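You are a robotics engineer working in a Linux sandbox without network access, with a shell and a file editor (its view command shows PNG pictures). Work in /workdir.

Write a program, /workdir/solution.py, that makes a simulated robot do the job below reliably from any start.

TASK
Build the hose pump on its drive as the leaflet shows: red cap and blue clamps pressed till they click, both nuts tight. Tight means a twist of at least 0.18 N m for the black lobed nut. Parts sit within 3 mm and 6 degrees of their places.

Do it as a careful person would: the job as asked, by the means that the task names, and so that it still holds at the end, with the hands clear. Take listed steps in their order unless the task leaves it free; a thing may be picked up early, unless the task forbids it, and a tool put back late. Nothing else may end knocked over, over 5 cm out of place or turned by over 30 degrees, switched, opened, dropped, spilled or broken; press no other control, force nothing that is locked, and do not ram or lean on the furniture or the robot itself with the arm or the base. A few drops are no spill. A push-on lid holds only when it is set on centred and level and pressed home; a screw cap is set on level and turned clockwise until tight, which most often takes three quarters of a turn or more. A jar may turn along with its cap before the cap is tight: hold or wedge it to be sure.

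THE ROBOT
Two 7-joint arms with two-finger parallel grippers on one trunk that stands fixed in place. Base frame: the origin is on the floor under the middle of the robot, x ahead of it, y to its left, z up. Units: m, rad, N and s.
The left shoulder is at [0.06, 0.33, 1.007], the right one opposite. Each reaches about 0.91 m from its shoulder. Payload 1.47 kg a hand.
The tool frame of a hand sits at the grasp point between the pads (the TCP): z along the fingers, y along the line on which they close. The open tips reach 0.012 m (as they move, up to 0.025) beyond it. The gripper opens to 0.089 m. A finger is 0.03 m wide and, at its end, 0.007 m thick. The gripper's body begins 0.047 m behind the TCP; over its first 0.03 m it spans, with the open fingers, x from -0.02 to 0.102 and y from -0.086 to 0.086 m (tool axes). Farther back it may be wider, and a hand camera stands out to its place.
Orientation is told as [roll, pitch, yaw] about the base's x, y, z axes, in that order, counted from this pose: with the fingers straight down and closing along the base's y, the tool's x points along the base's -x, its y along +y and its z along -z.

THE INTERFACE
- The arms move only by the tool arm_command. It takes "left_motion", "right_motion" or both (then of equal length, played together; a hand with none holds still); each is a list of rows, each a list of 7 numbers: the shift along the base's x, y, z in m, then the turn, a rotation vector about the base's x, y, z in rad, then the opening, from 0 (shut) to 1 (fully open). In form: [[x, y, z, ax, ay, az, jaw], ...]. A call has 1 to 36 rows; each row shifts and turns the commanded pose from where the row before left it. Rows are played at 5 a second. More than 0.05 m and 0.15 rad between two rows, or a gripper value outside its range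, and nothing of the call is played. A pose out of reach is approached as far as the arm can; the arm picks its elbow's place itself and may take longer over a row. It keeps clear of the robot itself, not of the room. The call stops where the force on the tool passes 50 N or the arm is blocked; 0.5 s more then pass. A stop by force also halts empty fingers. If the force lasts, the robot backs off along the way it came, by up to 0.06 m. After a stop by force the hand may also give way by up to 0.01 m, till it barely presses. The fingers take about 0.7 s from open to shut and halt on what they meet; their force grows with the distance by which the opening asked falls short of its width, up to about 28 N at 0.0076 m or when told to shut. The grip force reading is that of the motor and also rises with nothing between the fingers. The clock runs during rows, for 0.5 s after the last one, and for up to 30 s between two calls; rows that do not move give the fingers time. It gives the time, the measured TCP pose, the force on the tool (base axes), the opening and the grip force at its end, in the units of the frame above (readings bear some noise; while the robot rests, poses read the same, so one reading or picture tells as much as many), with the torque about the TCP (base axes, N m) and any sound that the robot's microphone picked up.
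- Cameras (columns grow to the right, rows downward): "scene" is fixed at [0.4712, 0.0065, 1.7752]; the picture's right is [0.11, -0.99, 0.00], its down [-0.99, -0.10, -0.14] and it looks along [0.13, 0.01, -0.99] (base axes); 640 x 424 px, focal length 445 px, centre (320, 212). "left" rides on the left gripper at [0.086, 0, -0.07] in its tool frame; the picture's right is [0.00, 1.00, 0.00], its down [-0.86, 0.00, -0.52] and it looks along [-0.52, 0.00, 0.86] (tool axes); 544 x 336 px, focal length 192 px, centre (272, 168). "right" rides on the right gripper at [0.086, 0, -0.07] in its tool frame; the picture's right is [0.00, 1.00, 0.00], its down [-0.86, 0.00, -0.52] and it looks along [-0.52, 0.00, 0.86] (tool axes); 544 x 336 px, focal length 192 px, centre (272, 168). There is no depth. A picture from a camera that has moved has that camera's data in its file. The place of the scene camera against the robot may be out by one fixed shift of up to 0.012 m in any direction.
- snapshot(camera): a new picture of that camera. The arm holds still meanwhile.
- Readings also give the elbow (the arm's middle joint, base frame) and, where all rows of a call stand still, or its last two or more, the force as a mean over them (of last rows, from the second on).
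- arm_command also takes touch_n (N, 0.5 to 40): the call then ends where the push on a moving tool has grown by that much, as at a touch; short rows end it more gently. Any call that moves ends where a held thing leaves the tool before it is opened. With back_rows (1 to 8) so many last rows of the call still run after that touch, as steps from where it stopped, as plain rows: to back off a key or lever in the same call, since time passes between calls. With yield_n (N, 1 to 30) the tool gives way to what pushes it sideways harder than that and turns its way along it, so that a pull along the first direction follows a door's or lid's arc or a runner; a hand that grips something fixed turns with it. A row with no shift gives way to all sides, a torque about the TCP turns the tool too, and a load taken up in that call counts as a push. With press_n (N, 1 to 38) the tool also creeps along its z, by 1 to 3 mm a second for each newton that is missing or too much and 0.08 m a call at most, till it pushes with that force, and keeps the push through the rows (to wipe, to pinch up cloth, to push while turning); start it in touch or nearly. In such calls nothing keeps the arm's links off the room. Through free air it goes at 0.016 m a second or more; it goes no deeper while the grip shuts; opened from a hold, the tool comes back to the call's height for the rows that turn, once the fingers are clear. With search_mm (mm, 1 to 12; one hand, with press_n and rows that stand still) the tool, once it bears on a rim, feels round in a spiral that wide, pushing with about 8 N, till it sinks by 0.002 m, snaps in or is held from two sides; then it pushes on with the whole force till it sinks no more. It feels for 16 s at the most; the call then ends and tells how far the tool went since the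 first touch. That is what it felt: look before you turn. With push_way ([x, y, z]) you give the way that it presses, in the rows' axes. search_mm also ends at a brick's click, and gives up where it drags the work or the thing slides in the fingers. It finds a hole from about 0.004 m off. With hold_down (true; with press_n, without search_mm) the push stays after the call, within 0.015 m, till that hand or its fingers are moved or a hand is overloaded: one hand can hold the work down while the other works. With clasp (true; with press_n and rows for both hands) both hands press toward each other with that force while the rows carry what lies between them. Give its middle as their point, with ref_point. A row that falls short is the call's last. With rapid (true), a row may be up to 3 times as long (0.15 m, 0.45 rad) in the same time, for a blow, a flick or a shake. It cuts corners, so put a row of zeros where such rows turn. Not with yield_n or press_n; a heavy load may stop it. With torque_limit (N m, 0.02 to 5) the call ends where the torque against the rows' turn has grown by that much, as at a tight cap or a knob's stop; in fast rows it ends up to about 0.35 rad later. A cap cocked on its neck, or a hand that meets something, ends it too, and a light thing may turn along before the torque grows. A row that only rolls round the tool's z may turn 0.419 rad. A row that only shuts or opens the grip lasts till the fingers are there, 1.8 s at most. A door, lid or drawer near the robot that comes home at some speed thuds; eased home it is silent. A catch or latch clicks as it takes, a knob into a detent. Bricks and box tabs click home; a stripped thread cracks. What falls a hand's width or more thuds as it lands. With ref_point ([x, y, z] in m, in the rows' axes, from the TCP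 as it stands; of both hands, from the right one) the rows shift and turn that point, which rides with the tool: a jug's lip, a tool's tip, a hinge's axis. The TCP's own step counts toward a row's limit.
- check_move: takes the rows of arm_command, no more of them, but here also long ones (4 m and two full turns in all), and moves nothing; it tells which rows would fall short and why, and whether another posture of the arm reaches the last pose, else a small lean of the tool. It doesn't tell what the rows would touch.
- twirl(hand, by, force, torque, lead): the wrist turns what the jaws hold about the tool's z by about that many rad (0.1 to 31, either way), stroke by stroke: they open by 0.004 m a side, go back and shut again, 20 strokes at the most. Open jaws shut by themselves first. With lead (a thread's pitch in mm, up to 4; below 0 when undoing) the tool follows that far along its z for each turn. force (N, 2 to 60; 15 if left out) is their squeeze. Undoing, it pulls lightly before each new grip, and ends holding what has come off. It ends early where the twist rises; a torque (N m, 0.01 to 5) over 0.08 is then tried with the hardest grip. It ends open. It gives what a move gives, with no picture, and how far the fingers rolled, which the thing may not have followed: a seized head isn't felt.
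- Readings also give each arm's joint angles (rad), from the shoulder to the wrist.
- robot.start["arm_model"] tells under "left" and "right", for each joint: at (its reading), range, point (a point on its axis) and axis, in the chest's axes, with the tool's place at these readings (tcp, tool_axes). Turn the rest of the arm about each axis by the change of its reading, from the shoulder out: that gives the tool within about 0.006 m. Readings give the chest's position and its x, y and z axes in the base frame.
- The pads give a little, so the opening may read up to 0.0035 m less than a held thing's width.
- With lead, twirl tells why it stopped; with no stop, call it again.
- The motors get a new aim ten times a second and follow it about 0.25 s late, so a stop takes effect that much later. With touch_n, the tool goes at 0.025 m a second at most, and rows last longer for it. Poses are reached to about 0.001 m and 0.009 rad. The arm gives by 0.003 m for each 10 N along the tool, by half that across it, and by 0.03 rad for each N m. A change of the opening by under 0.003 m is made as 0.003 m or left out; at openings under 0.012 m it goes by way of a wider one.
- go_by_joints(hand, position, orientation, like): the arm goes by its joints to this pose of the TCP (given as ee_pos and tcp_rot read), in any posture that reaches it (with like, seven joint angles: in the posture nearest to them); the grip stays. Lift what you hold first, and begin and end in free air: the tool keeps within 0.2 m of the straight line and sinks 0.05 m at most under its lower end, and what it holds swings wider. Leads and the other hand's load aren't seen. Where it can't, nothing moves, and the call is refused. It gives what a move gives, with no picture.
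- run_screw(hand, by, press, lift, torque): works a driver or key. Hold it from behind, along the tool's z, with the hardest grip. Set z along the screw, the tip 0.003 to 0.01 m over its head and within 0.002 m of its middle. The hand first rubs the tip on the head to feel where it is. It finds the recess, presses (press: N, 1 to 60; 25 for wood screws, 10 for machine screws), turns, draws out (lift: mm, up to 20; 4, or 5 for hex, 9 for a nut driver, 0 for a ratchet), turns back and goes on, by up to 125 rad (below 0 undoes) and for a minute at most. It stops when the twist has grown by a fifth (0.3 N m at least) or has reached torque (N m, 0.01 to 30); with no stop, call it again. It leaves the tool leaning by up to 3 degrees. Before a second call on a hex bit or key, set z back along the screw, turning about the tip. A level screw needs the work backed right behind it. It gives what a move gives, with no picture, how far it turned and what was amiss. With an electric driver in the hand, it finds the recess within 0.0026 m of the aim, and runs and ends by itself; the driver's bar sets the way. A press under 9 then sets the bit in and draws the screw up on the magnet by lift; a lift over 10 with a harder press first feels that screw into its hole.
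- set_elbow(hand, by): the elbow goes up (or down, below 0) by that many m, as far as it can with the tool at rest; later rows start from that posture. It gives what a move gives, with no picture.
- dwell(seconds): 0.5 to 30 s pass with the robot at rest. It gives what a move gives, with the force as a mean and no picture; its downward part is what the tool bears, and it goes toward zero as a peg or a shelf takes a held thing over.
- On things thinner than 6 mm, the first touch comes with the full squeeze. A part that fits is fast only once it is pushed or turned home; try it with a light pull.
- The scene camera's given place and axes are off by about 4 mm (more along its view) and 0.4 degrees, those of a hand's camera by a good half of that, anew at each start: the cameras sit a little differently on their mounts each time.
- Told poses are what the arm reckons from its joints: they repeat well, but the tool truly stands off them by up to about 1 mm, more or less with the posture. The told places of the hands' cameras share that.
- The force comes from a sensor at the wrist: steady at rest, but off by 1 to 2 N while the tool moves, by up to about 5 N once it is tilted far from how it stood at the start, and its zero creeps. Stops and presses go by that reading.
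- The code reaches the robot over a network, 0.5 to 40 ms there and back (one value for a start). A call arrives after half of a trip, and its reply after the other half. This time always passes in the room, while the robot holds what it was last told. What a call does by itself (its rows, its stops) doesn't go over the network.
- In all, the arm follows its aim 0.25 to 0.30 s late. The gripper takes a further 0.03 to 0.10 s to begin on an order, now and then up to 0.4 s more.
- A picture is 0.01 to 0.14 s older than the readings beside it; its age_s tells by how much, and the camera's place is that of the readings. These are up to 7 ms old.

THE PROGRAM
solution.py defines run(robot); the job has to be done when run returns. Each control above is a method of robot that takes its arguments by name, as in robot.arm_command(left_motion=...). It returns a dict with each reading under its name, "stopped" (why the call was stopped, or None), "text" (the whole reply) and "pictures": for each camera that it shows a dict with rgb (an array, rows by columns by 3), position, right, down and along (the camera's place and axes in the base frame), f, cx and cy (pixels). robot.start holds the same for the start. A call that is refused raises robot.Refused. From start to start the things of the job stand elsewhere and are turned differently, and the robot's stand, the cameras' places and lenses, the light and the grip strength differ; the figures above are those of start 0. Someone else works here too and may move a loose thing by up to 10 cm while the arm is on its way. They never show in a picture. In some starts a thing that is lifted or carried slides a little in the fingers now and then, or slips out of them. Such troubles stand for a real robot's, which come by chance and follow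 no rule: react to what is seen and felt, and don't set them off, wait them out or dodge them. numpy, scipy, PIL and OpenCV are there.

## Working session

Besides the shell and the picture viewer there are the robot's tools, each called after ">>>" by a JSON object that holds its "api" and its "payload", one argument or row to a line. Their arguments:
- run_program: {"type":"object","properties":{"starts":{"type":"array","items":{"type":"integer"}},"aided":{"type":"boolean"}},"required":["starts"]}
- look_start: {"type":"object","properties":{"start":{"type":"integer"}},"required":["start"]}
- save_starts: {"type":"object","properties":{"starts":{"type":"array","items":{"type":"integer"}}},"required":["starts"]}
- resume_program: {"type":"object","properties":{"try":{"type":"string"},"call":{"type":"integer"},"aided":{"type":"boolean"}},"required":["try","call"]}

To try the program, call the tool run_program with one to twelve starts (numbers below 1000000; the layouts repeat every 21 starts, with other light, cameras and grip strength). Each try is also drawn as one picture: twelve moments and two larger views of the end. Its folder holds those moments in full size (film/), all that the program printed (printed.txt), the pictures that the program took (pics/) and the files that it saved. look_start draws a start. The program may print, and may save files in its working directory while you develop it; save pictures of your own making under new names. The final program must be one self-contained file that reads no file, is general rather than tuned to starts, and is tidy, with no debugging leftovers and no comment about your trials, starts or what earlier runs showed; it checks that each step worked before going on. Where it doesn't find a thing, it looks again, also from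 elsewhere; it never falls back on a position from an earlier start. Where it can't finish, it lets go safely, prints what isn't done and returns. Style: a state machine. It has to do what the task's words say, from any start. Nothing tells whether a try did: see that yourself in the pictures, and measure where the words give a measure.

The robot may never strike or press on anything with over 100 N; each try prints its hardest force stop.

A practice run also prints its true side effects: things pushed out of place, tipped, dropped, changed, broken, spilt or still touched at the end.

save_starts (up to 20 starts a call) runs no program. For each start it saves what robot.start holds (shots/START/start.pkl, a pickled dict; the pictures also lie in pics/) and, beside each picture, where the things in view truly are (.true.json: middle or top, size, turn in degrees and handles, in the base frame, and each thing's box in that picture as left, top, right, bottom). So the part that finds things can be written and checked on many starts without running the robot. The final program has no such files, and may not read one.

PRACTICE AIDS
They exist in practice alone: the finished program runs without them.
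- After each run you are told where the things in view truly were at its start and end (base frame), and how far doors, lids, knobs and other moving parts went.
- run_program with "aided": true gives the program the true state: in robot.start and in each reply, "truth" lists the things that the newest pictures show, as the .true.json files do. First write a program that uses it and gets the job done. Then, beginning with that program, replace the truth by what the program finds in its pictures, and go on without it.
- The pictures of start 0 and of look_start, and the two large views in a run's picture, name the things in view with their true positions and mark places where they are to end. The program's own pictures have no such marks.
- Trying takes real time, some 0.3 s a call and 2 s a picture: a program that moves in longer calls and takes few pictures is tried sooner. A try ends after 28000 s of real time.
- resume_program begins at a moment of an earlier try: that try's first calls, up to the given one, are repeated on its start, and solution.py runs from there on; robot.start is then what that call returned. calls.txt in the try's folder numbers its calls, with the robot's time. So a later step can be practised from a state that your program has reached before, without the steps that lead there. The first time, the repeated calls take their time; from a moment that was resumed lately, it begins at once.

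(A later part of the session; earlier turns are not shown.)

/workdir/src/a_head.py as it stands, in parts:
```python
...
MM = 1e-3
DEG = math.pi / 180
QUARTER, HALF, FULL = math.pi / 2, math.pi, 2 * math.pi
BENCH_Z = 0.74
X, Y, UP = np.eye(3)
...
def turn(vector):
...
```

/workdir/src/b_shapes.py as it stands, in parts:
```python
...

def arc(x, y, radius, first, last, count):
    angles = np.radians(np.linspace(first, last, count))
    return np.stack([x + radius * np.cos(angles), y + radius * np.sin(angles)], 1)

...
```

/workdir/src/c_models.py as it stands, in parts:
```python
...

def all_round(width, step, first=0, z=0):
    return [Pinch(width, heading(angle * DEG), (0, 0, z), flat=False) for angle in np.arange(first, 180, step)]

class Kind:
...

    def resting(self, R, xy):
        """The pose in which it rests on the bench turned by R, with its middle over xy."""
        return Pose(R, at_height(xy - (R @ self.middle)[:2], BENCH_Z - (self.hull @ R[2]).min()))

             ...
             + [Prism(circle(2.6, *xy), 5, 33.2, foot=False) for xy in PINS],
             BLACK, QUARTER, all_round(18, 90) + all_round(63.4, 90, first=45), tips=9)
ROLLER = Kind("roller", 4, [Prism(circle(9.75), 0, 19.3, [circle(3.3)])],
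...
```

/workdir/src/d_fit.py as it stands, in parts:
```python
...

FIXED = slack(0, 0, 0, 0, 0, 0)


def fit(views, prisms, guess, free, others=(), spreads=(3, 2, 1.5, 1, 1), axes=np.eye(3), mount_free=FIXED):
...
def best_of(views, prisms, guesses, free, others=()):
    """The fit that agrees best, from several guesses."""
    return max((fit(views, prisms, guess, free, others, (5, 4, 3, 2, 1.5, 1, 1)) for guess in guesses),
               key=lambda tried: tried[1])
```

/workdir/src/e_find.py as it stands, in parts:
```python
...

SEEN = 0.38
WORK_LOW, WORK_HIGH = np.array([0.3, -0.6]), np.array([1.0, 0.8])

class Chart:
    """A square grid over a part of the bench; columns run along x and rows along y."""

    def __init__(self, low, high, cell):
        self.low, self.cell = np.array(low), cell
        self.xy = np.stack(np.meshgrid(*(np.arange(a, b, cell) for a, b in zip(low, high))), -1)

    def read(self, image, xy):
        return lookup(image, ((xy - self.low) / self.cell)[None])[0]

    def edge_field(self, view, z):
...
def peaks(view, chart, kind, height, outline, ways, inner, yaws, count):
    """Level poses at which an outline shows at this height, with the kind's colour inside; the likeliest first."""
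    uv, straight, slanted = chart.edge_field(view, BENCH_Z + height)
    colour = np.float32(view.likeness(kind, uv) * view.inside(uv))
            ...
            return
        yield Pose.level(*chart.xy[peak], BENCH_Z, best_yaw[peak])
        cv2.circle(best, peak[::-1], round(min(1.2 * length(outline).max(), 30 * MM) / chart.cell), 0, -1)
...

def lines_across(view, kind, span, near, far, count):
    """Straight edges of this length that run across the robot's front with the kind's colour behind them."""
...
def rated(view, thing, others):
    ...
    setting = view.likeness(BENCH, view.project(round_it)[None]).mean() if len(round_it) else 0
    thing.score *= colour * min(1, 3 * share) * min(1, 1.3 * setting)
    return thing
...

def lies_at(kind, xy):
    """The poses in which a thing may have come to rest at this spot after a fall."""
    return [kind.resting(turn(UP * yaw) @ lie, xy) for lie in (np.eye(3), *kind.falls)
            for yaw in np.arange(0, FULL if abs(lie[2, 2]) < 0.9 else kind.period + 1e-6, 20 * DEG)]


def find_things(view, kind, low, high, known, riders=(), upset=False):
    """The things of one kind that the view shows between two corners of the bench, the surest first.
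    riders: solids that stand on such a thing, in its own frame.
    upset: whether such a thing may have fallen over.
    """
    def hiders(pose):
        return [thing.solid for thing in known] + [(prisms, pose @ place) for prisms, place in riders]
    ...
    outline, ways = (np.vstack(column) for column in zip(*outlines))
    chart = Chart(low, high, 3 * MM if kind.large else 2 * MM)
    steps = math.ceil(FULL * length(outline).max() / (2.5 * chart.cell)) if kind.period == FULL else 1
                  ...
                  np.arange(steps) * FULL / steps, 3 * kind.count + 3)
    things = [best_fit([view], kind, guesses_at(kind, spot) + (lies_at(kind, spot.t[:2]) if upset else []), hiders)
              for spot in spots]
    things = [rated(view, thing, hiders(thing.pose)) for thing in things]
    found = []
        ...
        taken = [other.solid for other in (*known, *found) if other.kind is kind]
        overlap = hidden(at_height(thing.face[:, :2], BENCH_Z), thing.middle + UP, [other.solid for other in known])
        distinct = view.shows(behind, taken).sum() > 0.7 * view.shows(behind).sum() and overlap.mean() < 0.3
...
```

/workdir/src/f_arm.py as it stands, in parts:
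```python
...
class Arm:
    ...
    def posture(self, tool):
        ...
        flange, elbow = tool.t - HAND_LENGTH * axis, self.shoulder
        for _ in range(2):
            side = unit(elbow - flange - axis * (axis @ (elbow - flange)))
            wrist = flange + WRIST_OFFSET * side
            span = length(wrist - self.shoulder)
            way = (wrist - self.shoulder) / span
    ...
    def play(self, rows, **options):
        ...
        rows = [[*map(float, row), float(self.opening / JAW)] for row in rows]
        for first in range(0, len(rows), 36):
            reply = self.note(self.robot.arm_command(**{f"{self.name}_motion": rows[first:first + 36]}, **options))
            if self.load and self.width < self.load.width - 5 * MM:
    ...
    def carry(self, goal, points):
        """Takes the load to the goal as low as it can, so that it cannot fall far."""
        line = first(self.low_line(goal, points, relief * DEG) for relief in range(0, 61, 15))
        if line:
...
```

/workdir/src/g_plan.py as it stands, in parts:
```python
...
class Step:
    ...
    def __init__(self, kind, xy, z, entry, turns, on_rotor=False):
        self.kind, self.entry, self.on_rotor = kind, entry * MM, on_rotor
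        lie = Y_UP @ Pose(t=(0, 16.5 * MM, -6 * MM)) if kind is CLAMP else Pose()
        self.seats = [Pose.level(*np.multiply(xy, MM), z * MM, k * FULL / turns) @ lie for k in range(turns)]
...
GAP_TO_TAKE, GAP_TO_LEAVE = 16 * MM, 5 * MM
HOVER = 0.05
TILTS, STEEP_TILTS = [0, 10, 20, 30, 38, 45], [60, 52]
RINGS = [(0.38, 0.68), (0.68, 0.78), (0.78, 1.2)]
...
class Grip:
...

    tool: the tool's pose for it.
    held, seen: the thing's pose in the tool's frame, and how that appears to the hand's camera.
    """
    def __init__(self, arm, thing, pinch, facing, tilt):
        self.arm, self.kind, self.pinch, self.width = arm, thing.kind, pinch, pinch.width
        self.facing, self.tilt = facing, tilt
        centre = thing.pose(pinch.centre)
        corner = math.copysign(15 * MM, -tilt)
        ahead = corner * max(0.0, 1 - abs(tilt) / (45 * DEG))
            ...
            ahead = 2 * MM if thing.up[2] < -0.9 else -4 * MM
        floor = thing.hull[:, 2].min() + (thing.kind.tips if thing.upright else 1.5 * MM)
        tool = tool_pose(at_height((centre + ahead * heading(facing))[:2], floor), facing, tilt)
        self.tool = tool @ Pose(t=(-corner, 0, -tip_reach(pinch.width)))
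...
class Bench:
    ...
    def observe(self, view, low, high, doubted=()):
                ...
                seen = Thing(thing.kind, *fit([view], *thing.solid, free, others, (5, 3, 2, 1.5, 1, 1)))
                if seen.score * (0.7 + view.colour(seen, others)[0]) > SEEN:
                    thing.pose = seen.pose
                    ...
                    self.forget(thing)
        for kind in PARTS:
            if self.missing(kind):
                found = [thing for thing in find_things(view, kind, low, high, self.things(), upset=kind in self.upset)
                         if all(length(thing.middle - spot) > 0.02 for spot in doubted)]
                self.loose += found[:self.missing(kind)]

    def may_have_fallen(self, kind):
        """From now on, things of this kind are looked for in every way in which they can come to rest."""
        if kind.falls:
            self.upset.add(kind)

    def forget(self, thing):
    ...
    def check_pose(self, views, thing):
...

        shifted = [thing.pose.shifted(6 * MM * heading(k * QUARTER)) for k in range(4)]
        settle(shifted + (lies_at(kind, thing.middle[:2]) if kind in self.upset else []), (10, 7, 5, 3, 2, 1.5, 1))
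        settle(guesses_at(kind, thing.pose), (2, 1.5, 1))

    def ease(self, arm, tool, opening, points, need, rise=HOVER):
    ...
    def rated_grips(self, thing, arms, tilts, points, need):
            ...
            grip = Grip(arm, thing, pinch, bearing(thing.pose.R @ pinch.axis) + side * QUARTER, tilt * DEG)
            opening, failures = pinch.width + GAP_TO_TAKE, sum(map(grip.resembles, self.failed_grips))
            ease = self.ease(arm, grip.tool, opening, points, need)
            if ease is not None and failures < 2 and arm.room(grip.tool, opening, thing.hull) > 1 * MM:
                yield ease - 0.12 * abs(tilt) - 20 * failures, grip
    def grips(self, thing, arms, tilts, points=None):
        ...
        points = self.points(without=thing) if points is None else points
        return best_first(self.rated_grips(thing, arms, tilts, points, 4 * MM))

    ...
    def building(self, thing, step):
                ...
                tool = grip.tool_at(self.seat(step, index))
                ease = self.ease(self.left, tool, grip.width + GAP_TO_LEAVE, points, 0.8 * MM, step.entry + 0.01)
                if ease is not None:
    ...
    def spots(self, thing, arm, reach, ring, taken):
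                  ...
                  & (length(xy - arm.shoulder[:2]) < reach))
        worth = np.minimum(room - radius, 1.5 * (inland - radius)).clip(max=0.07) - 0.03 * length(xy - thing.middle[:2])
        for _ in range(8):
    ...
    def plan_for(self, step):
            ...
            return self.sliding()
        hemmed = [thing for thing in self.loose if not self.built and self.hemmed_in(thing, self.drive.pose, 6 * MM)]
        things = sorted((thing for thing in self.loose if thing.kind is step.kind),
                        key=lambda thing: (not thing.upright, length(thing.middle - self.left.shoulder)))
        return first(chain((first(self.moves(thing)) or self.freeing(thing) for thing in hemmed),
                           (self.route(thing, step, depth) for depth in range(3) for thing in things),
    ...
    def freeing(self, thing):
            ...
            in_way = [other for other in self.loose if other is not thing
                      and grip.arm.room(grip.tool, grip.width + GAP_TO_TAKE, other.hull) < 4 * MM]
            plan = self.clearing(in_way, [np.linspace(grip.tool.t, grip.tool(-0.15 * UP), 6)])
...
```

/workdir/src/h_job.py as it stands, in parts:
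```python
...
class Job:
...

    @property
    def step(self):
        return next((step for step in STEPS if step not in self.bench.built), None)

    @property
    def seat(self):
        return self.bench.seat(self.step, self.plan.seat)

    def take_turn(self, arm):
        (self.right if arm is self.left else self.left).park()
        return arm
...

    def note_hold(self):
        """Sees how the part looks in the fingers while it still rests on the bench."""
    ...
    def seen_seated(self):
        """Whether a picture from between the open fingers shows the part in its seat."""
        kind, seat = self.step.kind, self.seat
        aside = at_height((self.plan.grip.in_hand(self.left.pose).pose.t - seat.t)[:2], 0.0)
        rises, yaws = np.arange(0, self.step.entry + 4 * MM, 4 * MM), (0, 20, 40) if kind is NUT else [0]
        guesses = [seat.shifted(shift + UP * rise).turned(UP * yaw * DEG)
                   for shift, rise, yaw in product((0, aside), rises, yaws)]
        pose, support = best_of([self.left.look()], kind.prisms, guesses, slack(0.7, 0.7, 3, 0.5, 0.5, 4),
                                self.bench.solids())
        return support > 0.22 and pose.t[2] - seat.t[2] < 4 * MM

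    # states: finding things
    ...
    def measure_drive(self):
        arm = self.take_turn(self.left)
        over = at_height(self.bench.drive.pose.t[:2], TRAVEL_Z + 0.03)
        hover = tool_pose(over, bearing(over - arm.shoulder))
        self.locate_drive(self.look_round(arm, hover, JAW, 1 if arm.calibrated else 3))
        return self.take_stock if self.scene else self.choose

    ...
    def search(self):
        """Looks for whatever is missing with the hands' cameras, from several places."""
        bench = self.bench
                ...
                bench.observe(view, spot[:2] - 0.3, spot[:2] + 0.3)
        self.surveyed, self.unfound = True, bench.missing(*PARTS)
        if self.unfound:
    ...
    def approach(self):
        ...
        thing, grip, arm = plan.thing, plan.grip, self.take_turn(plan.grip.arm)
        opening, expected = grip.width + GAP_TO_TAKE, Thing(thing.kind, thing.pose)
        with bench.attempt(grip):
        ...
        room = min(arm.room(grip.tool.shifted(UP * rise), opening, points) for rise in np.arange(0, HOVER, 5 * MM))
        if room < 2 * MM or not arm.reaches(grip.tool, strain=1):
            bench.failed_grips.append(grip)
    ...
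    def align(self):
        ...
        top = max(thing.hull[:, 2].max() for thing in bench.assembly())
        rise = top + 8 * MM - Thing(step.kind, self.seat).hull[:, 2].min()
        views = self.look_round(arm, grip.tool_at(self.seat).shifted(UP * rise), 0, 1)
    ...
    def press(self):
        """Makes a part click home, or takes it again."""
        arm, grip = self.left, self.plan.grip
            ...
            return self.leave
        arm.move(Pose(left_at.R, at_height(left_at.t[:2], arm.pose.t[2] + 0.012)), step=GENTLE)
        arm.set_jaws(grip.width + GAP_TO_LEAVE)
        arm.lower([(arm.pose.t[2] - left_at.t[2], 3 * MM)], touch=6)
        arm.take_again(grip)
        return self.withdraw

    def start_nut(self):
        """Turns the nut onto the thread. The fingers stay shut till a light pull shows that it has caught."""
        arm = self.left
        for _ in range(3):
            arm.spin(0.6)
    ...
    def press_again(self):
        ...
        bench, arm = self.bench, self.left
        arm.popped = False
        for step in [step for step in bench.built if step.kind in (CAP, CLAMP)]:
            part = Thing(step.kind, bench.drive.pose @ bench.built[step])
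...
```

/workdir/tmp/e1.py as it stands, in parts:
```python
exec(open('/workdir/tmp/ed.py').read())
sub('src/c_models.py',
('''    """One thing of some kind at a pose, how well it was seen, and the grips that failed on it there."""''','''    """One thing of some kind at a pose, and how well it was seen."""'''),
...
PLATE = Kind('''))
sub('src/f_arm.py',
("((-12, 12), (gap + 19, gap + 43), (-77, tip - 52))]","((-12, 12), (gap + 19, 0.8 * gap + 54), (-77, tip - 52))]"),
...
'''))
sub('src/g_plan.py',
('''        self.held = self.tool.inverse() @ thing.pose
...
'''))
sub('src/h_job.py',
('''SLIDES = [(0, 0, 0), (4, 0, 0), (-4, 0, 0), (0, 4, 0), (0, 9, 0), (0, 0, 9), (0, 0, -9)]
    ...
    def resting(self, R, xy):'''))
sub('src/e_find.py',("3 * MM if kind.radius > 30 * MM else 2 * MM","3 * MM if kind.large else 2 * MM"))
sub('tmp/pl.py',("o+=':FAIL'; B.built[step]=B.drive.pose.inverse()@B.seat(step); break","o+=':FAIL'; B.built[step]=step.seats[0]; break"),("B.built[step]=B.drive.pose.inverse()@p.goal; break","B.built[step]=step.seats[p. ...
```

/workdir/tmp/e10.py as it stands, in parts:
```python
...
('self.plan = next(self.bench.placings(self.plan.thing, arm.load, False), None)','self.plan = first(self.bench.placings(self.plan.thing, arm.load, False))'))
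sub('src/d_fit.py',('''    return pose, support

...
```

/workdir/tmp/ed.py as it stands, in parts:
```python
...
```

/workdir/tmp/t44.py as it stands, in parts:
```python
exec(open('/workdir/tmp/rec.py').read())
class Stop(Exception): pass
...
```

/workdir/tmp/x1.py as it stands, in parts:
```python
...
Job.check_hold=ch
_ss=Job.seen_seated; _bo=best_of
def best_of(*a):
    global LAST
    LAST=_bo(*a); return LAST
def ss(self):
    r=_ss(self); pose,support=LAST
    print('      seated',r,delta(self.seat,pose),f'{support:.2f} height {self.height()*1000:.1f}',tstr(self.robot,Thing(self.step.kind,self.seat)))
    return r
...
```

```bash
cd /workdir; python - <<'E'
exec(open('/workdir/tmp/ed.py').read())
sub('src/f_arm.py',('range(0, 61, 15)','range(0, 61, 10)'),
('''        for first in range(0, len(rows), 36):
            reply = self.note(self.robot.arm_command(**{f"{self.name}_motion": rows[first:first + 36]}, **options))''',
'''        for start in range(0, len(rows), 36):
            reply = self.note(self.robot.arm_command(**{f"{self.name}_motion": rows[start:start + 36]}, **options))'''))
sub('src/b_shapes.py',('def arc(x, y, radius, first, last, count):\n    angles = np.radians(np.linspace(first, last, count))','def arc(x, y, radius, start, end, count):\n    angles = np.radians(np.linspace(start, end, count))'))
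sub('src/c_models.py',('def all_round(width, step, first=0, z=0):','def all_round(width, step, start=0, z=0):'),('np.arange(first, 180, step)','np.arange(start, 180, step)'),('first=45','start=45'),
('''    def resting(self, R, xy):
        """The pose in which it rests on the bench turned by R, with its middle over xy."""
        return Pose(R, at_height(xy - (R @ self.middle)[:2], BENCH_Z - (self.hull @ R[2]).min()))''',
'''    def resting(self, R, xy, floor=BENCH_Z):
        """The pose in which it rests on a level face turned by R, with its middle over xy."""
        return Pose(R, at_height(xy - (R @ self.middle)[:2], floor - (self.hull @ R[2]).min()))'''),
('''    @property
    def face(self):''','''    @property
    def floor(self):
        return self.hull[:, 2].min()

    @property
    def on_pump(self):
        return self.floor > BENCH_Z + 0.04

    @property
    def face(self):'''))
sub('src/e_find.py',
('''    """A square grid over a part of the bench; columns run along x and rows along y."""

    def __init__(self, low, high, cell):
        self.low, self.cell = np.array(low), cell
        self.xy = np.stack(np.meshgrid(*(np.arange(a, b, cell) for a, b in zip(low, high))), -1)

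    def read(self, image, xy):
        return lookup(image, ((xy - self.low) / self.cell)[None])[0]
''','''    """A square grid over a part of the bench, or of another level face; columns run along x and rows along y."""

    def __init__(self, low, high, cell, floor=BENCH_Z):
        self.cell, self.floor = cell, floor
        self.xy = np.stack(np.meshgrid(*(np.arange(a, b, cell) for a, b in zip(low, high))), -1)
'''),
('chart.edge_field(view, BENCH_Z + height)','chart.edge_field(view, chart.floor + height)'),
('Pose.level(*chart.xy[peak], BENCH_Z, best_yaw[peak])','Pose.level(*chart.xy[peak], chart.floor, best_yaw[peak])'),
('''def lines_across(''','''def merit(views, thing, others):
    """A thing's score, raised where its colour is seen."""
    return thing.score * (0.7 + np.mean([view.colour(thing, others)[0] for view in views]))


def lines_across('''),
('''    thing.score *= colour * min(1, 3 * share) * min(1, 1.3 * setting)''','''    thing.score *= colour * min(1, 3 * share) * (1 if thing.on_pump else min(1, 1.3 * setting))'''),
('''def lies_at(kind, xy):
    """The poses in which a thing may have come to rest at this spot after a fall."""
    return [kind.resting(turn(UP * yaw) @ lie, xy) for lie in (np.eye(3), *kind.falls)
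''','''def lies_at(kind, xy, floor):
    """The poses in which a thing that topples may have come to rest at this spot after a fall."""
    return [kind.resting(turn(UP * yaw) @ lie, xy, floor) for lie in (np.eye(3), *kind.falls) if kind.falls
'''),
('riders=(), upset=False):','riders=(), upset=False, floor=BENCH_Z):'),
('''    upset: whether such a thing may have fallen over.
''','''    upset: whether such a thing may have fallen over.
    floor: the height of what it lies on.
'''),
('3 * MM if kind.large else 2 * MM)','3 * MM if kind.large else 2 * MM, floor)'),
('''    things = [best_fit([view], kind, guesses_at(kind, spot) + (lies_at(kind, spot.t[:2]) if upset else []), hiders)
              for spot in spots]
''','''    guesses = (guesses_at(kind, spot) + (lies_at(kind, spot.t[:2], floor) if upset else []) for spot in spots)
    things = [best_fit([view], kind, poses, hiders) for poses in guesses]
'''),
('hidden(at_height(thing.face[:, :2], BENCH_Z), thing.middle','hidden(at_height(thing.face[:, :2], floor), thing.middle'))
sub('src/g_plan.py',
('''        lie = Y_UP @''','''        self.rises = np.arange(0, self.entry + 4 * MM, 4 * MM)
        lie = Y_UP @'''),
('''HOVER = 0.05
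''','''ROOM_TO_TAKE, ROOM_ON_PUMP = 4 * MM, 0.8 * MM
HOVER = 0.05
'''),
('''    tool: the tool's pose for it.
''','''    tool, opening: the tool's pose for it, and how far the fingers are open on the way there.
'''),
('''        self.facing, self.tilt = facing, tilt
''','''        self.facing, self.tilt = facing, tilt
        self.opening = pinch.width + (GAP_TO_LEAVE if thing.on_pump else GAP_TO_TAKE)
'''),
('''        floor = thing.hull[:, 2].min() + (thing.kind.tips if thing.upright else 1.5 * MM)
        tool = tool_pose(at_height((centre + ahead * heading(facing))[:2], floor), facing, tilt)''',
'''        height = thing.floor + (thing.kind.tips if thing.upright else 1.5 * MM)
        tool = tool_pose(at_height((centre + ahead * heading(facing))[:2], height), facing, tilt)'''),
('if seen.score * (0.7 + view.colour(seen, others)[0]) > SEEN:','if merit([view], seen, others) > SEEN:'),
('''    def may_have_fallen(self, kind):
        """From now on, things of this kind are looked for in every way in which they can come to rest."""
        if kind.falls:
            self.upset.add(kind)
''','''    def search_pump(self, views, kind):
        """Looks for a part that has fallen onto the pump: into a seat for its kind, or onto a level face."""
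        steps = [step for step in STEPS[:None if self.built else 1] if step.kind is kind and step not in self.built]
        guesses = [guess for step in steps for rise in step.rises
                   for guess in guesses_at(kind, self.seat(step).shifted(UP * rise))]
        floors = [thing.pose.t[2] + thing.kind.prisms[0].z1 for thing in self.assembly() if thing.kind.large]
        deck, others = self.drive.hull[:, :2], self.solids()
        guesses += [thing.pose for view, floor in product(views, floors)
                    for thing in find_things(view, kind, deck.min(0), deck.max(0), self.things(), (), True, floor)]
        things = [Thing(kind, *fit(views, kind.prisms, guess, slack(2, 2, 1.5, 0, 0, 6), others)) for guess in guesses]
        rated_things = [(merit(views, thing, others), thing) for thing in things]
        self.loose += best_first(pair for pair in rated_things if pair[0] > SEEN_ON_PUMP)[:1]

    def may_have_fallen(self, kind):
        """From now on, things of this kind are looked for wherever and however they can come to rest."""
        self.upset.add(kind)
'''),
('''        shifted = [thing.pose.shifted(6 * MM * heading(k * QUARTER)) for k in range(4)]
        settle(shifted + (lies_at(kind, thing.middle[:2]) if kind in self.upset else []), (10, 7, 5, 3, 2, 1.5, 1))
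''','''        shifted = [thing.pose.shifted(6 * MM * heading(k * QUARTER)) for k in range(4)]
        fallen = lies_at(kind, thing.middle[:2], thing.floor) if kind in self.upset else []
        settle(shifted + fallen, (10, 7, 5, 3, 2, 1.5, 1))
'''),
('''            opening, failures = pinch.width + GAP_TO_TAKE, sum(map(grip.resembles, self.failed_grips))
            ease = self.ease(arm, grip.tool, opening, points, need)
            if ease is not None and failures < 2 and arm.room(grip.tool, opening, thing.hull) > 1 * MM:''',
'''            failures = sum(map(grip.resembles, self.failed_grips))
            ease = self.ease(arm, grip.tool, grip.opening, points, need)
            if ease is not None and failures < 2 and arm.room(grip.tool, grip.opening, thing.hull) > 1 * MM:'''),
('''        return best_first(self.rated_grips(thing, arms, tilts, points, 4 * MM))''',
'''        tilts, need = ([0], ROOM_ON_PUMP) if thing.on_pump else (tilts, ROOM_TO_TAKE)
        return best_first(self.rated_grips(thing, arms, tilts, points, need))'''),
('grip.width + GAP_TO_LEAVE, points, 0.8 * MM, step.entry + 0.01)','grip.width + GAP_TO_LEAVE, points, ROOM_ON_PUMP, step.entry + 0.01)'),
('- 0.03 * length(xy - thing.middle[:2])','- 0.06 * length(xy - thing.middle[:2])'),
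('''        hemmed = [thing for thing in self.loose if not self.built and self.hemmed_in(thing, self.drive.pose, 6 * MM)]
''','''        astray = [thing for thing in self.loose
                  if thing.on_pump or (not self.built and self.hemmed_in(thing, self.drive.pose, 6 * MM))]
'''),
('for thing in hemmed),','for thing in astray),'),
('and grip.arm.room(grip.tool, grip.width + GAP_TO_TAKE, other.hull) < 4 * MM]','and grip.arm.room(grip.tool, grip.opening, other.hull) < ROOM_TO_TAKE]'))
sub('src/e_find.py',('SEEN = 0.38\n','SEEN, SEEN_ON_PUMP = 0.38, 0.5\n'))
sub('src/h_job.py',
('''    def note_hold(self):''','''    def look_at_drive(self, quarters):
        """Measures the drive from over it, and gives the pictures."""
        arm = self.take_turn(self.left)
        over = at_height(self.bench.drive.pose.t[:2], TRAVEL_Z + 0.03)
        views = self.look_round(arm, tool_pose(over, bearing(over - arm.shoulder)), JAW, quarters)
        self.locate_drive(views)
        return views

    def note_hold(self):'''),
('''        kind, seat = self.step.kind, self.seat
''','''        kind, seat, views, others = self.step.kind, self.seat, [self.left.look()], self.bench.solids()
'''),
('''        rises, yaws = np.arange(0, self.step.entry + 4 * MM, 4 * MM), (0, 20, 40) if kind is NUT else [0]
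''',''),
('''                   for shift, rise, yaw in product((0, aside), rises, yaws)]
        pose, support = best_of([self.left.look()], kind.prisms, guesses, slack(0.7, 0.7, 3, 0.5, 0.5, 4),
                                self.bench.solids())
        return support > 0.22 and pose.t[2] - seat.t[2] < 4 * MM
''','''                   for shift, rise, yaw in product((0, aside), self.step.rises, (0, 20, 40) if kind is NUT else [0])]
        free = slack(0.7, 0.7, 3, 0.5, 0.5, 4)
        part = max((Thing(kind, *fit(views, kind.prisms, guess, free, others, WIDE)) for guess in guesses),
                   key=lambda thing: merit(views, thing, others))
        return part.score > 0.22 and part.pose.t[2] - seat.t[2] < 4 * MM
'''),
('''        arm = self.take_turn(self.left)
        over = at_height(self.bench.drive.pose.t[:2], TRAVEL_Z + 0.03)
        hover = tool_pose(over, bearing(over - arm.shoulder))
        self.locate_drive(self.look_round(arm, hover, JAW, 1 if arm.calibrated else 3))
''','''        self.look_at_drive(1 if self.left.calibrated else 3)
'''),
('''        """Looks for whatever is missing with the hands' cameras, from several places."""''','''        """Looks for whatever is missing with the hands' cameras: from several places, and last on the pump."""'''),
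('''        self.surveyed, self.unfound = True''','''        for kind in PARTS:
            if bench.drive and kind in bench.upset and bench.missing(kind):
                bench.search_pump(self.look_at_drive(3), kind)
        self.surveyed, self.unfound = True'''),
('''        opening, expected = grip.width + GAP_TO_TAKE, Thing(thing.kind, thing.pose)''','''        opening, expected = grip.opening, Thing(thing.kind, thing.pose)'''),
('''        if room < 2 * MM or not''','''        if room < (ROOM_ON_PUMP if thing.on_pump else ROOM_TO_TAKE) / 2 or not'''),
('''        rise = top + 8 * MM - Thing(step.kind, self.seat).hull[:, 2].min()''','''        rise = top + 8 * MM - Thing(step.kind, self.seat).floor'''),
('''        for _ in range(2):
            over = grip.tool_at(self.seat).shifted(UP * (step.entry + 5 * MM))
            arm.move(Pose(over.R, at_height(over.t[:2], arm.pose.t[2])), over, step=0.015)
''','''        arm.move(grip.tool_at(self.seat).shifted(UP * self.height()), step=0.015)
        if arm.lower([(self.height() - step.entry - 6 * MM, 4 * MM)], touch=6):
            raise Setback(f"something is in the way to the seat of the {step.kind.name}")
        for _ in range(2):
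            arm.move(grip.tool_at(self.seat).shifted(UP * (step.entry + 5 * MM)), step=0.015)
'''),
('''        """Makes a part click home, or takes it again."""''','''        """Makes a part click home. With no click it is taken again, and withdrawn unless it holds."""'''),
('''        arm.move(Pose(left_at.R, at_height(left_at.t[:2], arm.pose.t[2] + 0.012)), step=GENTLE)
''','''        clear = arm.pose.shifted(UP * 0.015)
        arm.move(clear, Pose(left_at.R, at_height(left_at.t[:2], clear.t[2])), step=GENTLE)
'''),
('''        arm.take_again(grip)
        return self.withdraw

    def start_nut''','''        arm.take_again(grip)
        if not arm.held_fast():
            return self.withdraw
        arm.release(GAP_TO_LEAVE)
        return self.leave

    def start_nut'''),
('''        arm.popped = False
''','''        arm.clicked = arm.popped = False
'''))
sub('src/d_fit.py',('''FIXED = slack(0, 0, 0, 0, 0, 0)
''','''FIXED = slack(0, 0, 0, 0, 0, 0)
WIDE = (5, 4, 3, 2, 1.5, 1, 1)
'''),
('''    return max((fit(views, prisms, guess, free, others, (5, 4, 3, 2, 1.5, 1, 1)) for guess in guesses),
               key=lambda tried: tried[1])''','''    return max((fit(views, prisms, guess, free, others, WIDE) for guess in guesses), key=lambda tried: tried[1])'''))
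E
grep -n "\.read(\|chart.low\|self.low" src/e_find.py; awk 'length>120{print FILENAME": "FNR}' src/*.py; cat tmp/tidy.py | head -30
```

```text
import ast,re,collections
src=open('/workdir/solution.py').read(); T=ast.parse(src)
for i,l in enumerate(src.split('\n'),1):
    if len(l)>120: print('long',i,len(l),l.strip()[:70])
    if l!=l.rstrip(): print('trailing',i)
used=collections.Counter(n.id for n in ast.walk(T) if isinstance(n,ast.Name) and isinstance(n.ctx,ast.Load))
attr=collections.Counter(n.attr for n in ast.walk(T) if isinstance(n,ast.Attribute) and isinstance(n.ctx,ast.Load))
for n in ast.walk(T):
    if isinstance(n,(ast.FunctionDef,ast.ClassDef)) and not n.name.startswith('__') and not used[n.name] and not attr[n.name]: print('unused def',n.name)
    if isinstance(n,(ast.Import,ast.ImportFrom)):
        for a in n.names:
            if not used[a.asname or a.name]: print('unused import',a.name)
    if isinstance(n,ast.Attribute) and isinstance(n.ctx,ast.Store) and not attr[n.attr]: print('unused attr',n.attr)
    if isinstance(n,ast.FunctionDef):
        loads={m.id for m in ast.walk(n) if isinstance(m,ast.Name) and isinstance(m.ctx,ast.Load)}
        for m in ast.walk(n):
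            if isinstance(m,ast.Name) and isinstance(m.ctx,ast.Store) and m.id not in loads and m.id!='_': print('unused local',n.name,m.id)
        for a in n.args.args:
            if a.arg not in loads and a.arg!='self': print('unused arg',n.name,a.arg)
for n in T.body:
    if isinstance(n,ast.Assign):
        for m in ast.walk(n):
            if isinstance(m,ast.Name) and isinstance(m.ctx,ast.Store) and not used[m.id]: print('unused global',m.id)
```

```bash
cd /workdir; cat > tmp/t45.py <<'E'
exec(open('/workdir/tmp/rec.py').read())
SEEN_ON_PUMP=0.0
run=(int(sys.argv[1]),int(sys.argv[2]))
R=records(run); C=checks(run); done=set()
def probe(B,views,kind):
    n=len(B.loose); t0=time.time(); B.search_pump(views,kind); dt=time.time()-t0
    if len(B.loose)==n: return None,0,dt
    t=B.loose.pop(); return t,merit(views,t,B.solids()),dt
for n,name,b in C:
    if name!='insert': continue
    job=loads(b); B=job.bench; step=job.step
    if step in done: continue
    done.add(step)
    views=[r['view'] for r in R if r['state']=='align' and r['call']<=n][-4:-2]
    out=f'{run[1]} {STEPS.index(step):2d}'
    t,m,dt=probe(B,views,step.kind)
    out+=f' NEG {step.kind.name:6s} {m:.2f} ({dt:.0f}s)'+(f' z{t.floor*1000:.0f} lean {t.lean/DEG:.0f} {np.round(B.drive.pose.inverse()(t.middle)*1000)}' if m>0.4 else '')
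    if B.built:
        last=list(B.built)[-1]; true=Thing(last.kind,B.drive.pose@B.on_drive(last,B.built[last])); del B.built[last]
        t,m,dt=probe(B,views,last.kind)
        out+=f'   POS {last.kind.name:6s} {m:.2f} ({dt:.0f}s)'+(f' {np.round((t.middle-true.middle)*1000,1)} lean {t.lean/DEG:.0f} score {t.score:.2f}' if t else '')
    print(out,flush=True)
E
(OMP_NUM_THREADS=1 timeout 550 python tmp/t45.py 34 213 > tmp/o1.txt 2>&1 &  OMP_NUM_THREADS=1 timeout 550 python tmp/t45.py 38 239 > tmp/o2.txt 2>&1; wait); cat tmp/o1.txt tmp/o2.txt
```

```text
213  0 NEG rotor  0.34 (5s)
213  1 NEG roller 0.14 (3s)   POS rotor  1.19 (5s) [ 0.1 -0.1 -0.1] lean 0 score 0.71
213  2 NEG roller 0.14 (3s)   POS roller 1.07 (3s) [0.7 0.  1.1] lean 0 score 0.65
213  3 NEG roller 0.64 (4s) z805 lean 90 [ 78. -20.  74.]   POS roller 1.23 (4s) [-0.2 -0.   0.2] lean 0 score 0.72
213  4 NEG roller 0.77 (4s) z800 lean 90 [83. 26. 69.]   POS roller 1.09 (4s) [ 0.4 -0.   1.5] lean 0 score 0.72
213  5 NEG plate  0.40 (3s) z854 lean 0 [  0.   1. 122.]   POS roller 0.82 (1s) [-0.   0.3  1.4] lean 0 score 0.56
213  6 NEG cap    0.62 (1s) z853 lean 0 [  1.   3. 119.]   POS plate  1.00 (4s) [ 0.3 -0.   1.5] lean 0 score 0.63
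213  7 NEG clamp  0.23 (1s)   POS cap    1.07 (1s) [-0.1 -0.1  2.1] lean 0 score 0.63
213  8 NEG clamp  0.26 (3s)   POS clamp  0.64 (3s) [-0.6  1.  -0.6] lean 0 score 0.54
213  9 NEG track  0.17 (2s)   POS clamp  0.71 (3s) [-0.  -0.6  1.4] lean 0 score 0.43
213 10 NEG cover  0.28 (2s)   POS track  1.19 (2s) [ 0.6 -0.1  2.2] lean 0 score 0.71
213 11 NEG nut    0.25 (10s)   POS cover  0.98 (2s) [ 0.1 -0.3  2. ] lean 0 score 0.67
213 12 NEG nut    0.21 (14s)   POS nut    0.79 (14s) [2.8 1.3 3.4] lean 0 score 0.67
239  0 NEG rotor  0.48 (5s) z859 lean 0 [ -1.   0. 136.]
239  1 NEG roller 0.32 (2s)   POS rotor  1.19 (5s) [0.1 0.1 0. ] lean 0 score 0.72
239  2 NEG roller 0.16 (2s)   POS roller 1.11 (2s) [ 0.1 -0.2  0.9] lean 0 score 0.68
239  3 NEG roller 0.14 (2s)   POS roller 1.12 (2s) [0.1 0.1 0.8] lean 0 score 0.66
239  4 NEG roller 0.13 (2s)   POS roller 1.30 (2s) [-0.1 -0.1  0.6] lean 0 score 0.77
239  5 NEG plate  0.58 (4s) z856 lean 0 [  1.   1. 124.]   POS roller 0.91 (0s) [ 0.  -0.2  0.8] lean 0 score 0.63
239  6 NEG cap    0.70 (1s) z853 lean 0 [ -2.   1. 119.]   POS plate  0.93 (4s) [-0.1  0.2  1.6] lean 0 score 0.64
239  7 NEG clamp  0.28 (1s)   POS cap    1.06 (1s) [ 0.  -0.3  2.2] lean 0 score 0.65
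239  8 NEG clamp  0.27 (4s)   POS clamp  1.00 (4s) [ 0.8 -0.1  0.7] lean 0 score 0.59
239  9 NEG track  0.25 (2s)   POS clamp  0.57 (2s) [-2.5  2.7 -2.8] lean 90 score 0.52
239 10 NEG cover  0.36 (2s)   POS track  0.76 (2s) [ 0.8 -0.6  0.5] lean 0 score 0.68
239 11 NEG nut    0.21 (12s)   POS cover  0.89 (2s) [0.4 0.3 1.6] lean 0 score 0.61
239 12 NEG nut    0.19 (14s)   POS nut    0.87 (14s) [1.4 0.5 2.8] lean 0 score 0.73
```

```bash
cd /workdir; python - <<'E'
exec(open('/workdir/tmp/ed.py').read())
s=open('src/g_plan.py').read()
a=s.index('        floors = [thing.pose.t[2]'); b=s.index('    def may_have_fallen')
s=s[:a]+'''        for view, base in product(views, [thing for thing in self.assembly() if thing.kind.large]):
            xy, floor = base.hull[:, :2], base.pose.t[2] + base.kind.prisms[0].z1
            found = find_things(view, kind, xy.min(0), xy.max(0), self.things(), upset=True, floor=floor)
            guesses += [thing.pose for thing in found if hidden(thing.middle[None], thing.middle - UP, [base.solid])]
        others = self.solids()
        things = [Thing(kind, *fit(views, kind.prisms, guess, slack(2, 2, 0, 0, 0, 6), others)) for guess in guesses]
        merits = [(merit(views, thing, others), thing) for thing in things]
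        self.loose += best_first(pair for pair in merits if pair[0] > SEEN_ON_PUMP)[:1]

'''+s[b:]
open('src/g_plan.py','w').write(s)
E
(OMP_NUM_THREADS=1 timeout 550 python tmp/t45.py 34 213 > tmp/o1.txt 2>&1 &  OMP_NUM_THREADS=1 timeout 550 python tmp/t45.py 38 239 > tmp/o2.txt 2>&1; wait); cat tmp/o1.txt tmp/o2.txt
```

```text
213  0 NEG rotor  0.45 (5s) z856 lean 0 [ -0.  -1. 133.]
213  1 NEG roller 0.14 (2s)   POS rotor  1.18 (5s) [ 0.1 -0.1 -0. ] lean 0 score 0.71
213  2 NEG roller 0.14 (2s)   POS roller 0.96 (2s) [2.2 0.2 4. ] lean 0 score 0.62
213  3 NEG roller 0.12 (3s)   POS roller 1.23 (3s) [-0.3 -0.   0. ] lean 0 score 0.72
213  4 NEG roller 0.12 (3s)   POS roller 0.82 (3s) [-0.4 -0.1  0. ] lean 0 score 0.68
213  5 NEG plate  0.39 (3s)   POS roller 0.77 (1s) [-0.4  0.1  0. ] lean 0 score 0.53
213  6 NEG cap    0.58 (1s) z855 lean 0 [  1.   4. 121.]   POS plate  0.89 (3s) [0.  0.2 0. ] lean 0 score 0.56
213  7 NEG clamp  0.22 (1s)   POS cap    0.94 (1s) [-0.2 -0.2  4. ] lean 0 score 0.56
213  8 NEG clamp  0.26 (1s)   POS clamp  0.64 (1s) [-0.5  0.8 -0.2] lean 0 score 0.53
213  9 NEG track  0.17 (2s)   POS clamp  0.68 (1s) [ 0.1 -0.2  0. ] lean 0 score 0.41
213 10 NEG cover  0.28 (2s)   POS track  1.16 (2s) [0.6 0.5 0. ] lean 0 score 0.69
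213 11 NEG nut    0.25 (6s)   POS cover  0.72 (2s) [ 0.4 -0.3  0. ] lean 0 score 0.50
213 12 NEG nut    0.21 (13s)   POS nut    0.77 (12s) [3.5 1.8 4. ] lean 0 score 0.66
239  0 NEG rotor  0.37 (5s)
239  1 NEG roller 0.30 (1s)   POS rotor  1.19 (5s) [0.1 0.1 0. ] lean 0 score 0.72
239  2 NEG roller 0.14 (1s)   POS roller 1.06 (1s) [ 0.1 -0.1  0. ] lean 0 score 0.64
239  3 NEG roller 0.14 (2s)   POS roller 1.10 (2s) [-0.2  0.2  0. ] lean 0 score 0.65
239  4 NEG roller 0.13 (2s)   POS roller 1.24 (2s) [-0.5 -0.1  0. ] lean 0 score 0.75
239  5 NEG plate  0.56 (3s) z854 lean 0 [  1.   0. 122.]   POS roller 0.89 (0s) [-0.1 -0.1  0. ] lean 0 score 0.61
239  6 NEG cap    0.72 (1s) z851 lean 0 [ -1.   0. 117.]   POS plate  0.82 (3s) [-0.4 -0.   0. ] lean 0 score 0.57
239  7 NEG clamp  0.26 (1s)   POS cap    0.94 (1s) [-0.2 -0.6  4. ] lean 0 score 0.59
239  8 NEG clamp  0.27 (2s)   POS clamp  0.98 (2s) [0.5 0.1 0. ] lean 0 score 0.58
239  9 NEG track  0.25 (2s)   POS clamp  0.49 (1s) [ -4.8   7.3 -10.7] lean 90 score 0.44
239 10 NEG cover  0.30 (2s)   POS track  0.75 (2s) [ 0.7 -0.6  0. ] lean 0 score 0.68
239 11 NEG nut    0.14 (6s)   POS cover  0.75 (2s) [0.4 0.5 0. ] lean 0 score 0.51
239 12 NEG nut    0.20 (13s)   POS nut    0.85 (13s) [3.1 1.4 4. ] lean 0 score 0.71
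```

```bash
cd /workdir; cat > tmp/t46.py <<'E'
exec(open('/workdir/tmp/rec.py').read())
import collections
rows=collections.defaultdict(list)
_max=max
for d in sorted(glob.glob('/workdir/runs/03[48]_*'))[int(sys.argv[1])::2]:
    run=(int(d.split('/')[-1][:3]),int(d.split('start')[-1]))
    try: R=records(run)
    except AssertionError: print('skip',run); continue
    for n,name,b in checks(run):
        if name!='insert': continue
        r=next((r for r in R if r['call']>n),None)
        if not r or r['state']!='insert': continue
        job=loads(b); job.left.pose=r['tool']; job.left.look=lambda: r['view']
        if job.step.kind is PLATE: job.bench.built[STEPS[0]]=job.bench.square_rotor()
        got=[]
        def max(*a,**k):
            m=_max(*a,**k)
            if isinstance(m,Thing): got.append(m)
            return m
        ok=job.seen_seated(); p=got[-1]
        rows[job.step.kind.name].append((p.score,(p.pose.t[2]-job.seat.t[2])*1000))
        if not ok: print('NOT',run,job.step.kind.name,rows[job.step.kind.name][-1])
for k,v in rows.items():
    a=np.array(v); print(k,len(v),np.round(np.percentile(a[:,0],[0,5,50]),2),np.round(np.percentile(a[:,1],[0,5,50,95,100]),1))
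E
(OMP_NUM_THREADS=1 timeout 550 python tmp/t46.py 0 > tmp/o3.txt 2>&1 &  OMP_NUM_THREADS=1 timeout 550 python tmp/t46.py 1 > tmp/o4.txt 2>&1; wait); cat tmp/o3.txt tmp/o4.txt
```

```text
rotor 8 [0.42 0.44 0.53] [-0.7 -0.6  0.1  0.3  0.3]
roller 32 [0.3  0.32 0.47] [-0.   0.5  1.5  2.3  2.3]
plate 8 [0.39 0.42 0.57] [0.7 0.9 1.7 2.1 2.2]
track 8 [0.6  0.6  0.68] [0.2 0.2 0.9 1.4 1.4]
cover 8 [0.5  0.51 0.59] [0.8 0.9 1.4 2.4 2.4]
rotor 7 [0.56 0.57 0.58] [-0.3 -0.2  0.1  0.8  0.8]
roller 28 [0.4  0.41 0.53] [-0.8  0.7  1.6  2.5  2.8]
plate 7 [0.53 0.54 0.61] [-0.5 -0.1  1.9  2.5  2.7]
track 7 [0.65 0.67 0.73] [0.7 0.7 1.  1.3 1.4]
cover 7 [0.59 0.6  0.65] [-1.  -0.3  1.6  2.   2.1]
```

```bash
cd /workdir; cat > tmp/x3.py <<'E'
exec_src=open
E
python - <<'E'
x1=open('/workdir/tmp/x1.py').read()
x1=x1.replace('''_ss=Job.seen_seated; _bo=best_of
def best_of(*a):
    global LAST
    LAST=_bo(*a); return LAST
def ss(self):
    r=_ss(self); pose,support=LAST
''','''_ss=Job.seen_seated; _max=max
def max(*a,**k):
    global LAST
    m=_max(*a,**k)
    if isinstance(m,Thing): LAST=m.pose,m.score
    return m
def ss(self):
    r=_ss(self); pose,support=LAST
''')
x1+='''_sp=Bench.search_pump
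def sp(self,views,kind):
    n=len(self.loose); _sp(self,views,kind); rob=self.left.robot
    print('      on pump',kind.name,[(np.round(self.drive.pose.inverse()(t.middle)*1000),round(t.lean/DEG),round(merit(views,t,self.solids(without=t)),2),tstr(rob,t)) for t in self.loose[n:]])
Bench.search_pump=sp
_ph=Arm.press_home
def ph(self,part,R):
    r=_ph(self,part,R); print('      pressed',r,f'opening {self.width*1000:.1f}',tstr(self.robot,part)); return r
Arm.press_home=ph
_ll=Arm.low_line
def ll(self,goal,points,relief):
    r=_ll(self,goal,points,relief)
    if r and relief: print('      RELIEF',round(relief/DEG))
    return r
Arm.low_line=ll
'''
open('/workdir/tmp/x1.py','w').write(x1)
open('/workdir/tmp/x3.py','w').write(x1+'''
# practice only: lets go of some parts over the pump, to exercise the search on the pump
import random
DROPS={}
def drop_plan(job):
    if not DROPS:
        rng=random.Random(int(job.robot.start['left_ee_pos'][0]*1e4)+int(job.robot.start['right_ee_pos'][1]*1e4))
        for i in rng.sample(range(13),3): DROPS[i]=rng.choice('AAB')+str(rng.randrange(0,50))
        DROPS[-1]=None; print('DROPS',DROPS)
    return DROPS.get(STEPS.index(job.step))
def let_go(job,how):
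    arm=job.left; kind=job.step.kind; DROPS[STEPS.index(job.step)]=None
    arm.release(8*MM); job.robot.dwell(seconds=2); arm.look()
    print('      fell',kind.name,how,[(np.round(job.bench.drive.pose.inverse()(t['centre'])*1000),t['tilt']) for t in job.robot.truth or [] if TK.get(t['name']) is kind])
    raise Setback(f'let go {kind.name} {how}')
_ins=Job.insert
def ins(self):
    how=drop_plan(self)
    if how and how[0]=='A': let_go(self,how)
    return _ins(self)
ins.__name__='insert'; Job.insert=ins
_ch3=Job.check_hold
def ch3(self,view):
    _ch3(self,view)
    how=self.dev_state=='align' and drop_plan(self)
    if how and how[0]=='B':
        arm=self.left; way=unit(at_height((self.plan.thing.middle-arm.pose.t)[:2],0.0))
        arm.move(arm.pose.shifted(way*int(how[1:])*MM*(0.2 if self.step.kind.large else 1)))
        let_go(self,how)
Job.check_hold=ch3
''')
E
python tmp/build.py --extra tmp/x3.py --out tmp/drop.py; (OMP_NUM_THREADS=1 timeout 560 python tmp/mc.py j 0 40 > tmp/o1.txt 2>&1 &  OMP_NUM_THREADS=1 timeout 560 python tmp/mc.py r 0 30 > tmp/o2.txt 2>&1; wait); cat tmp/o1.txt tmp/o2.txt
```

```text
2040 lines
j bad 0 of 40
r 13 13 0 0.0 rotor:FAIL roller:FAIL roller:FAIL roller:FAIL roller:FAIL plate:FAIL cap:FAIL clamp:FAIL clamp:FAIL track:FAIL cover:FAIL nut:FAIL nut:FAIL
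r bad 1 of 30
```

```bash
cd /workdir; cp tmp/drop.py solution.py
```

```text
(no output)
```

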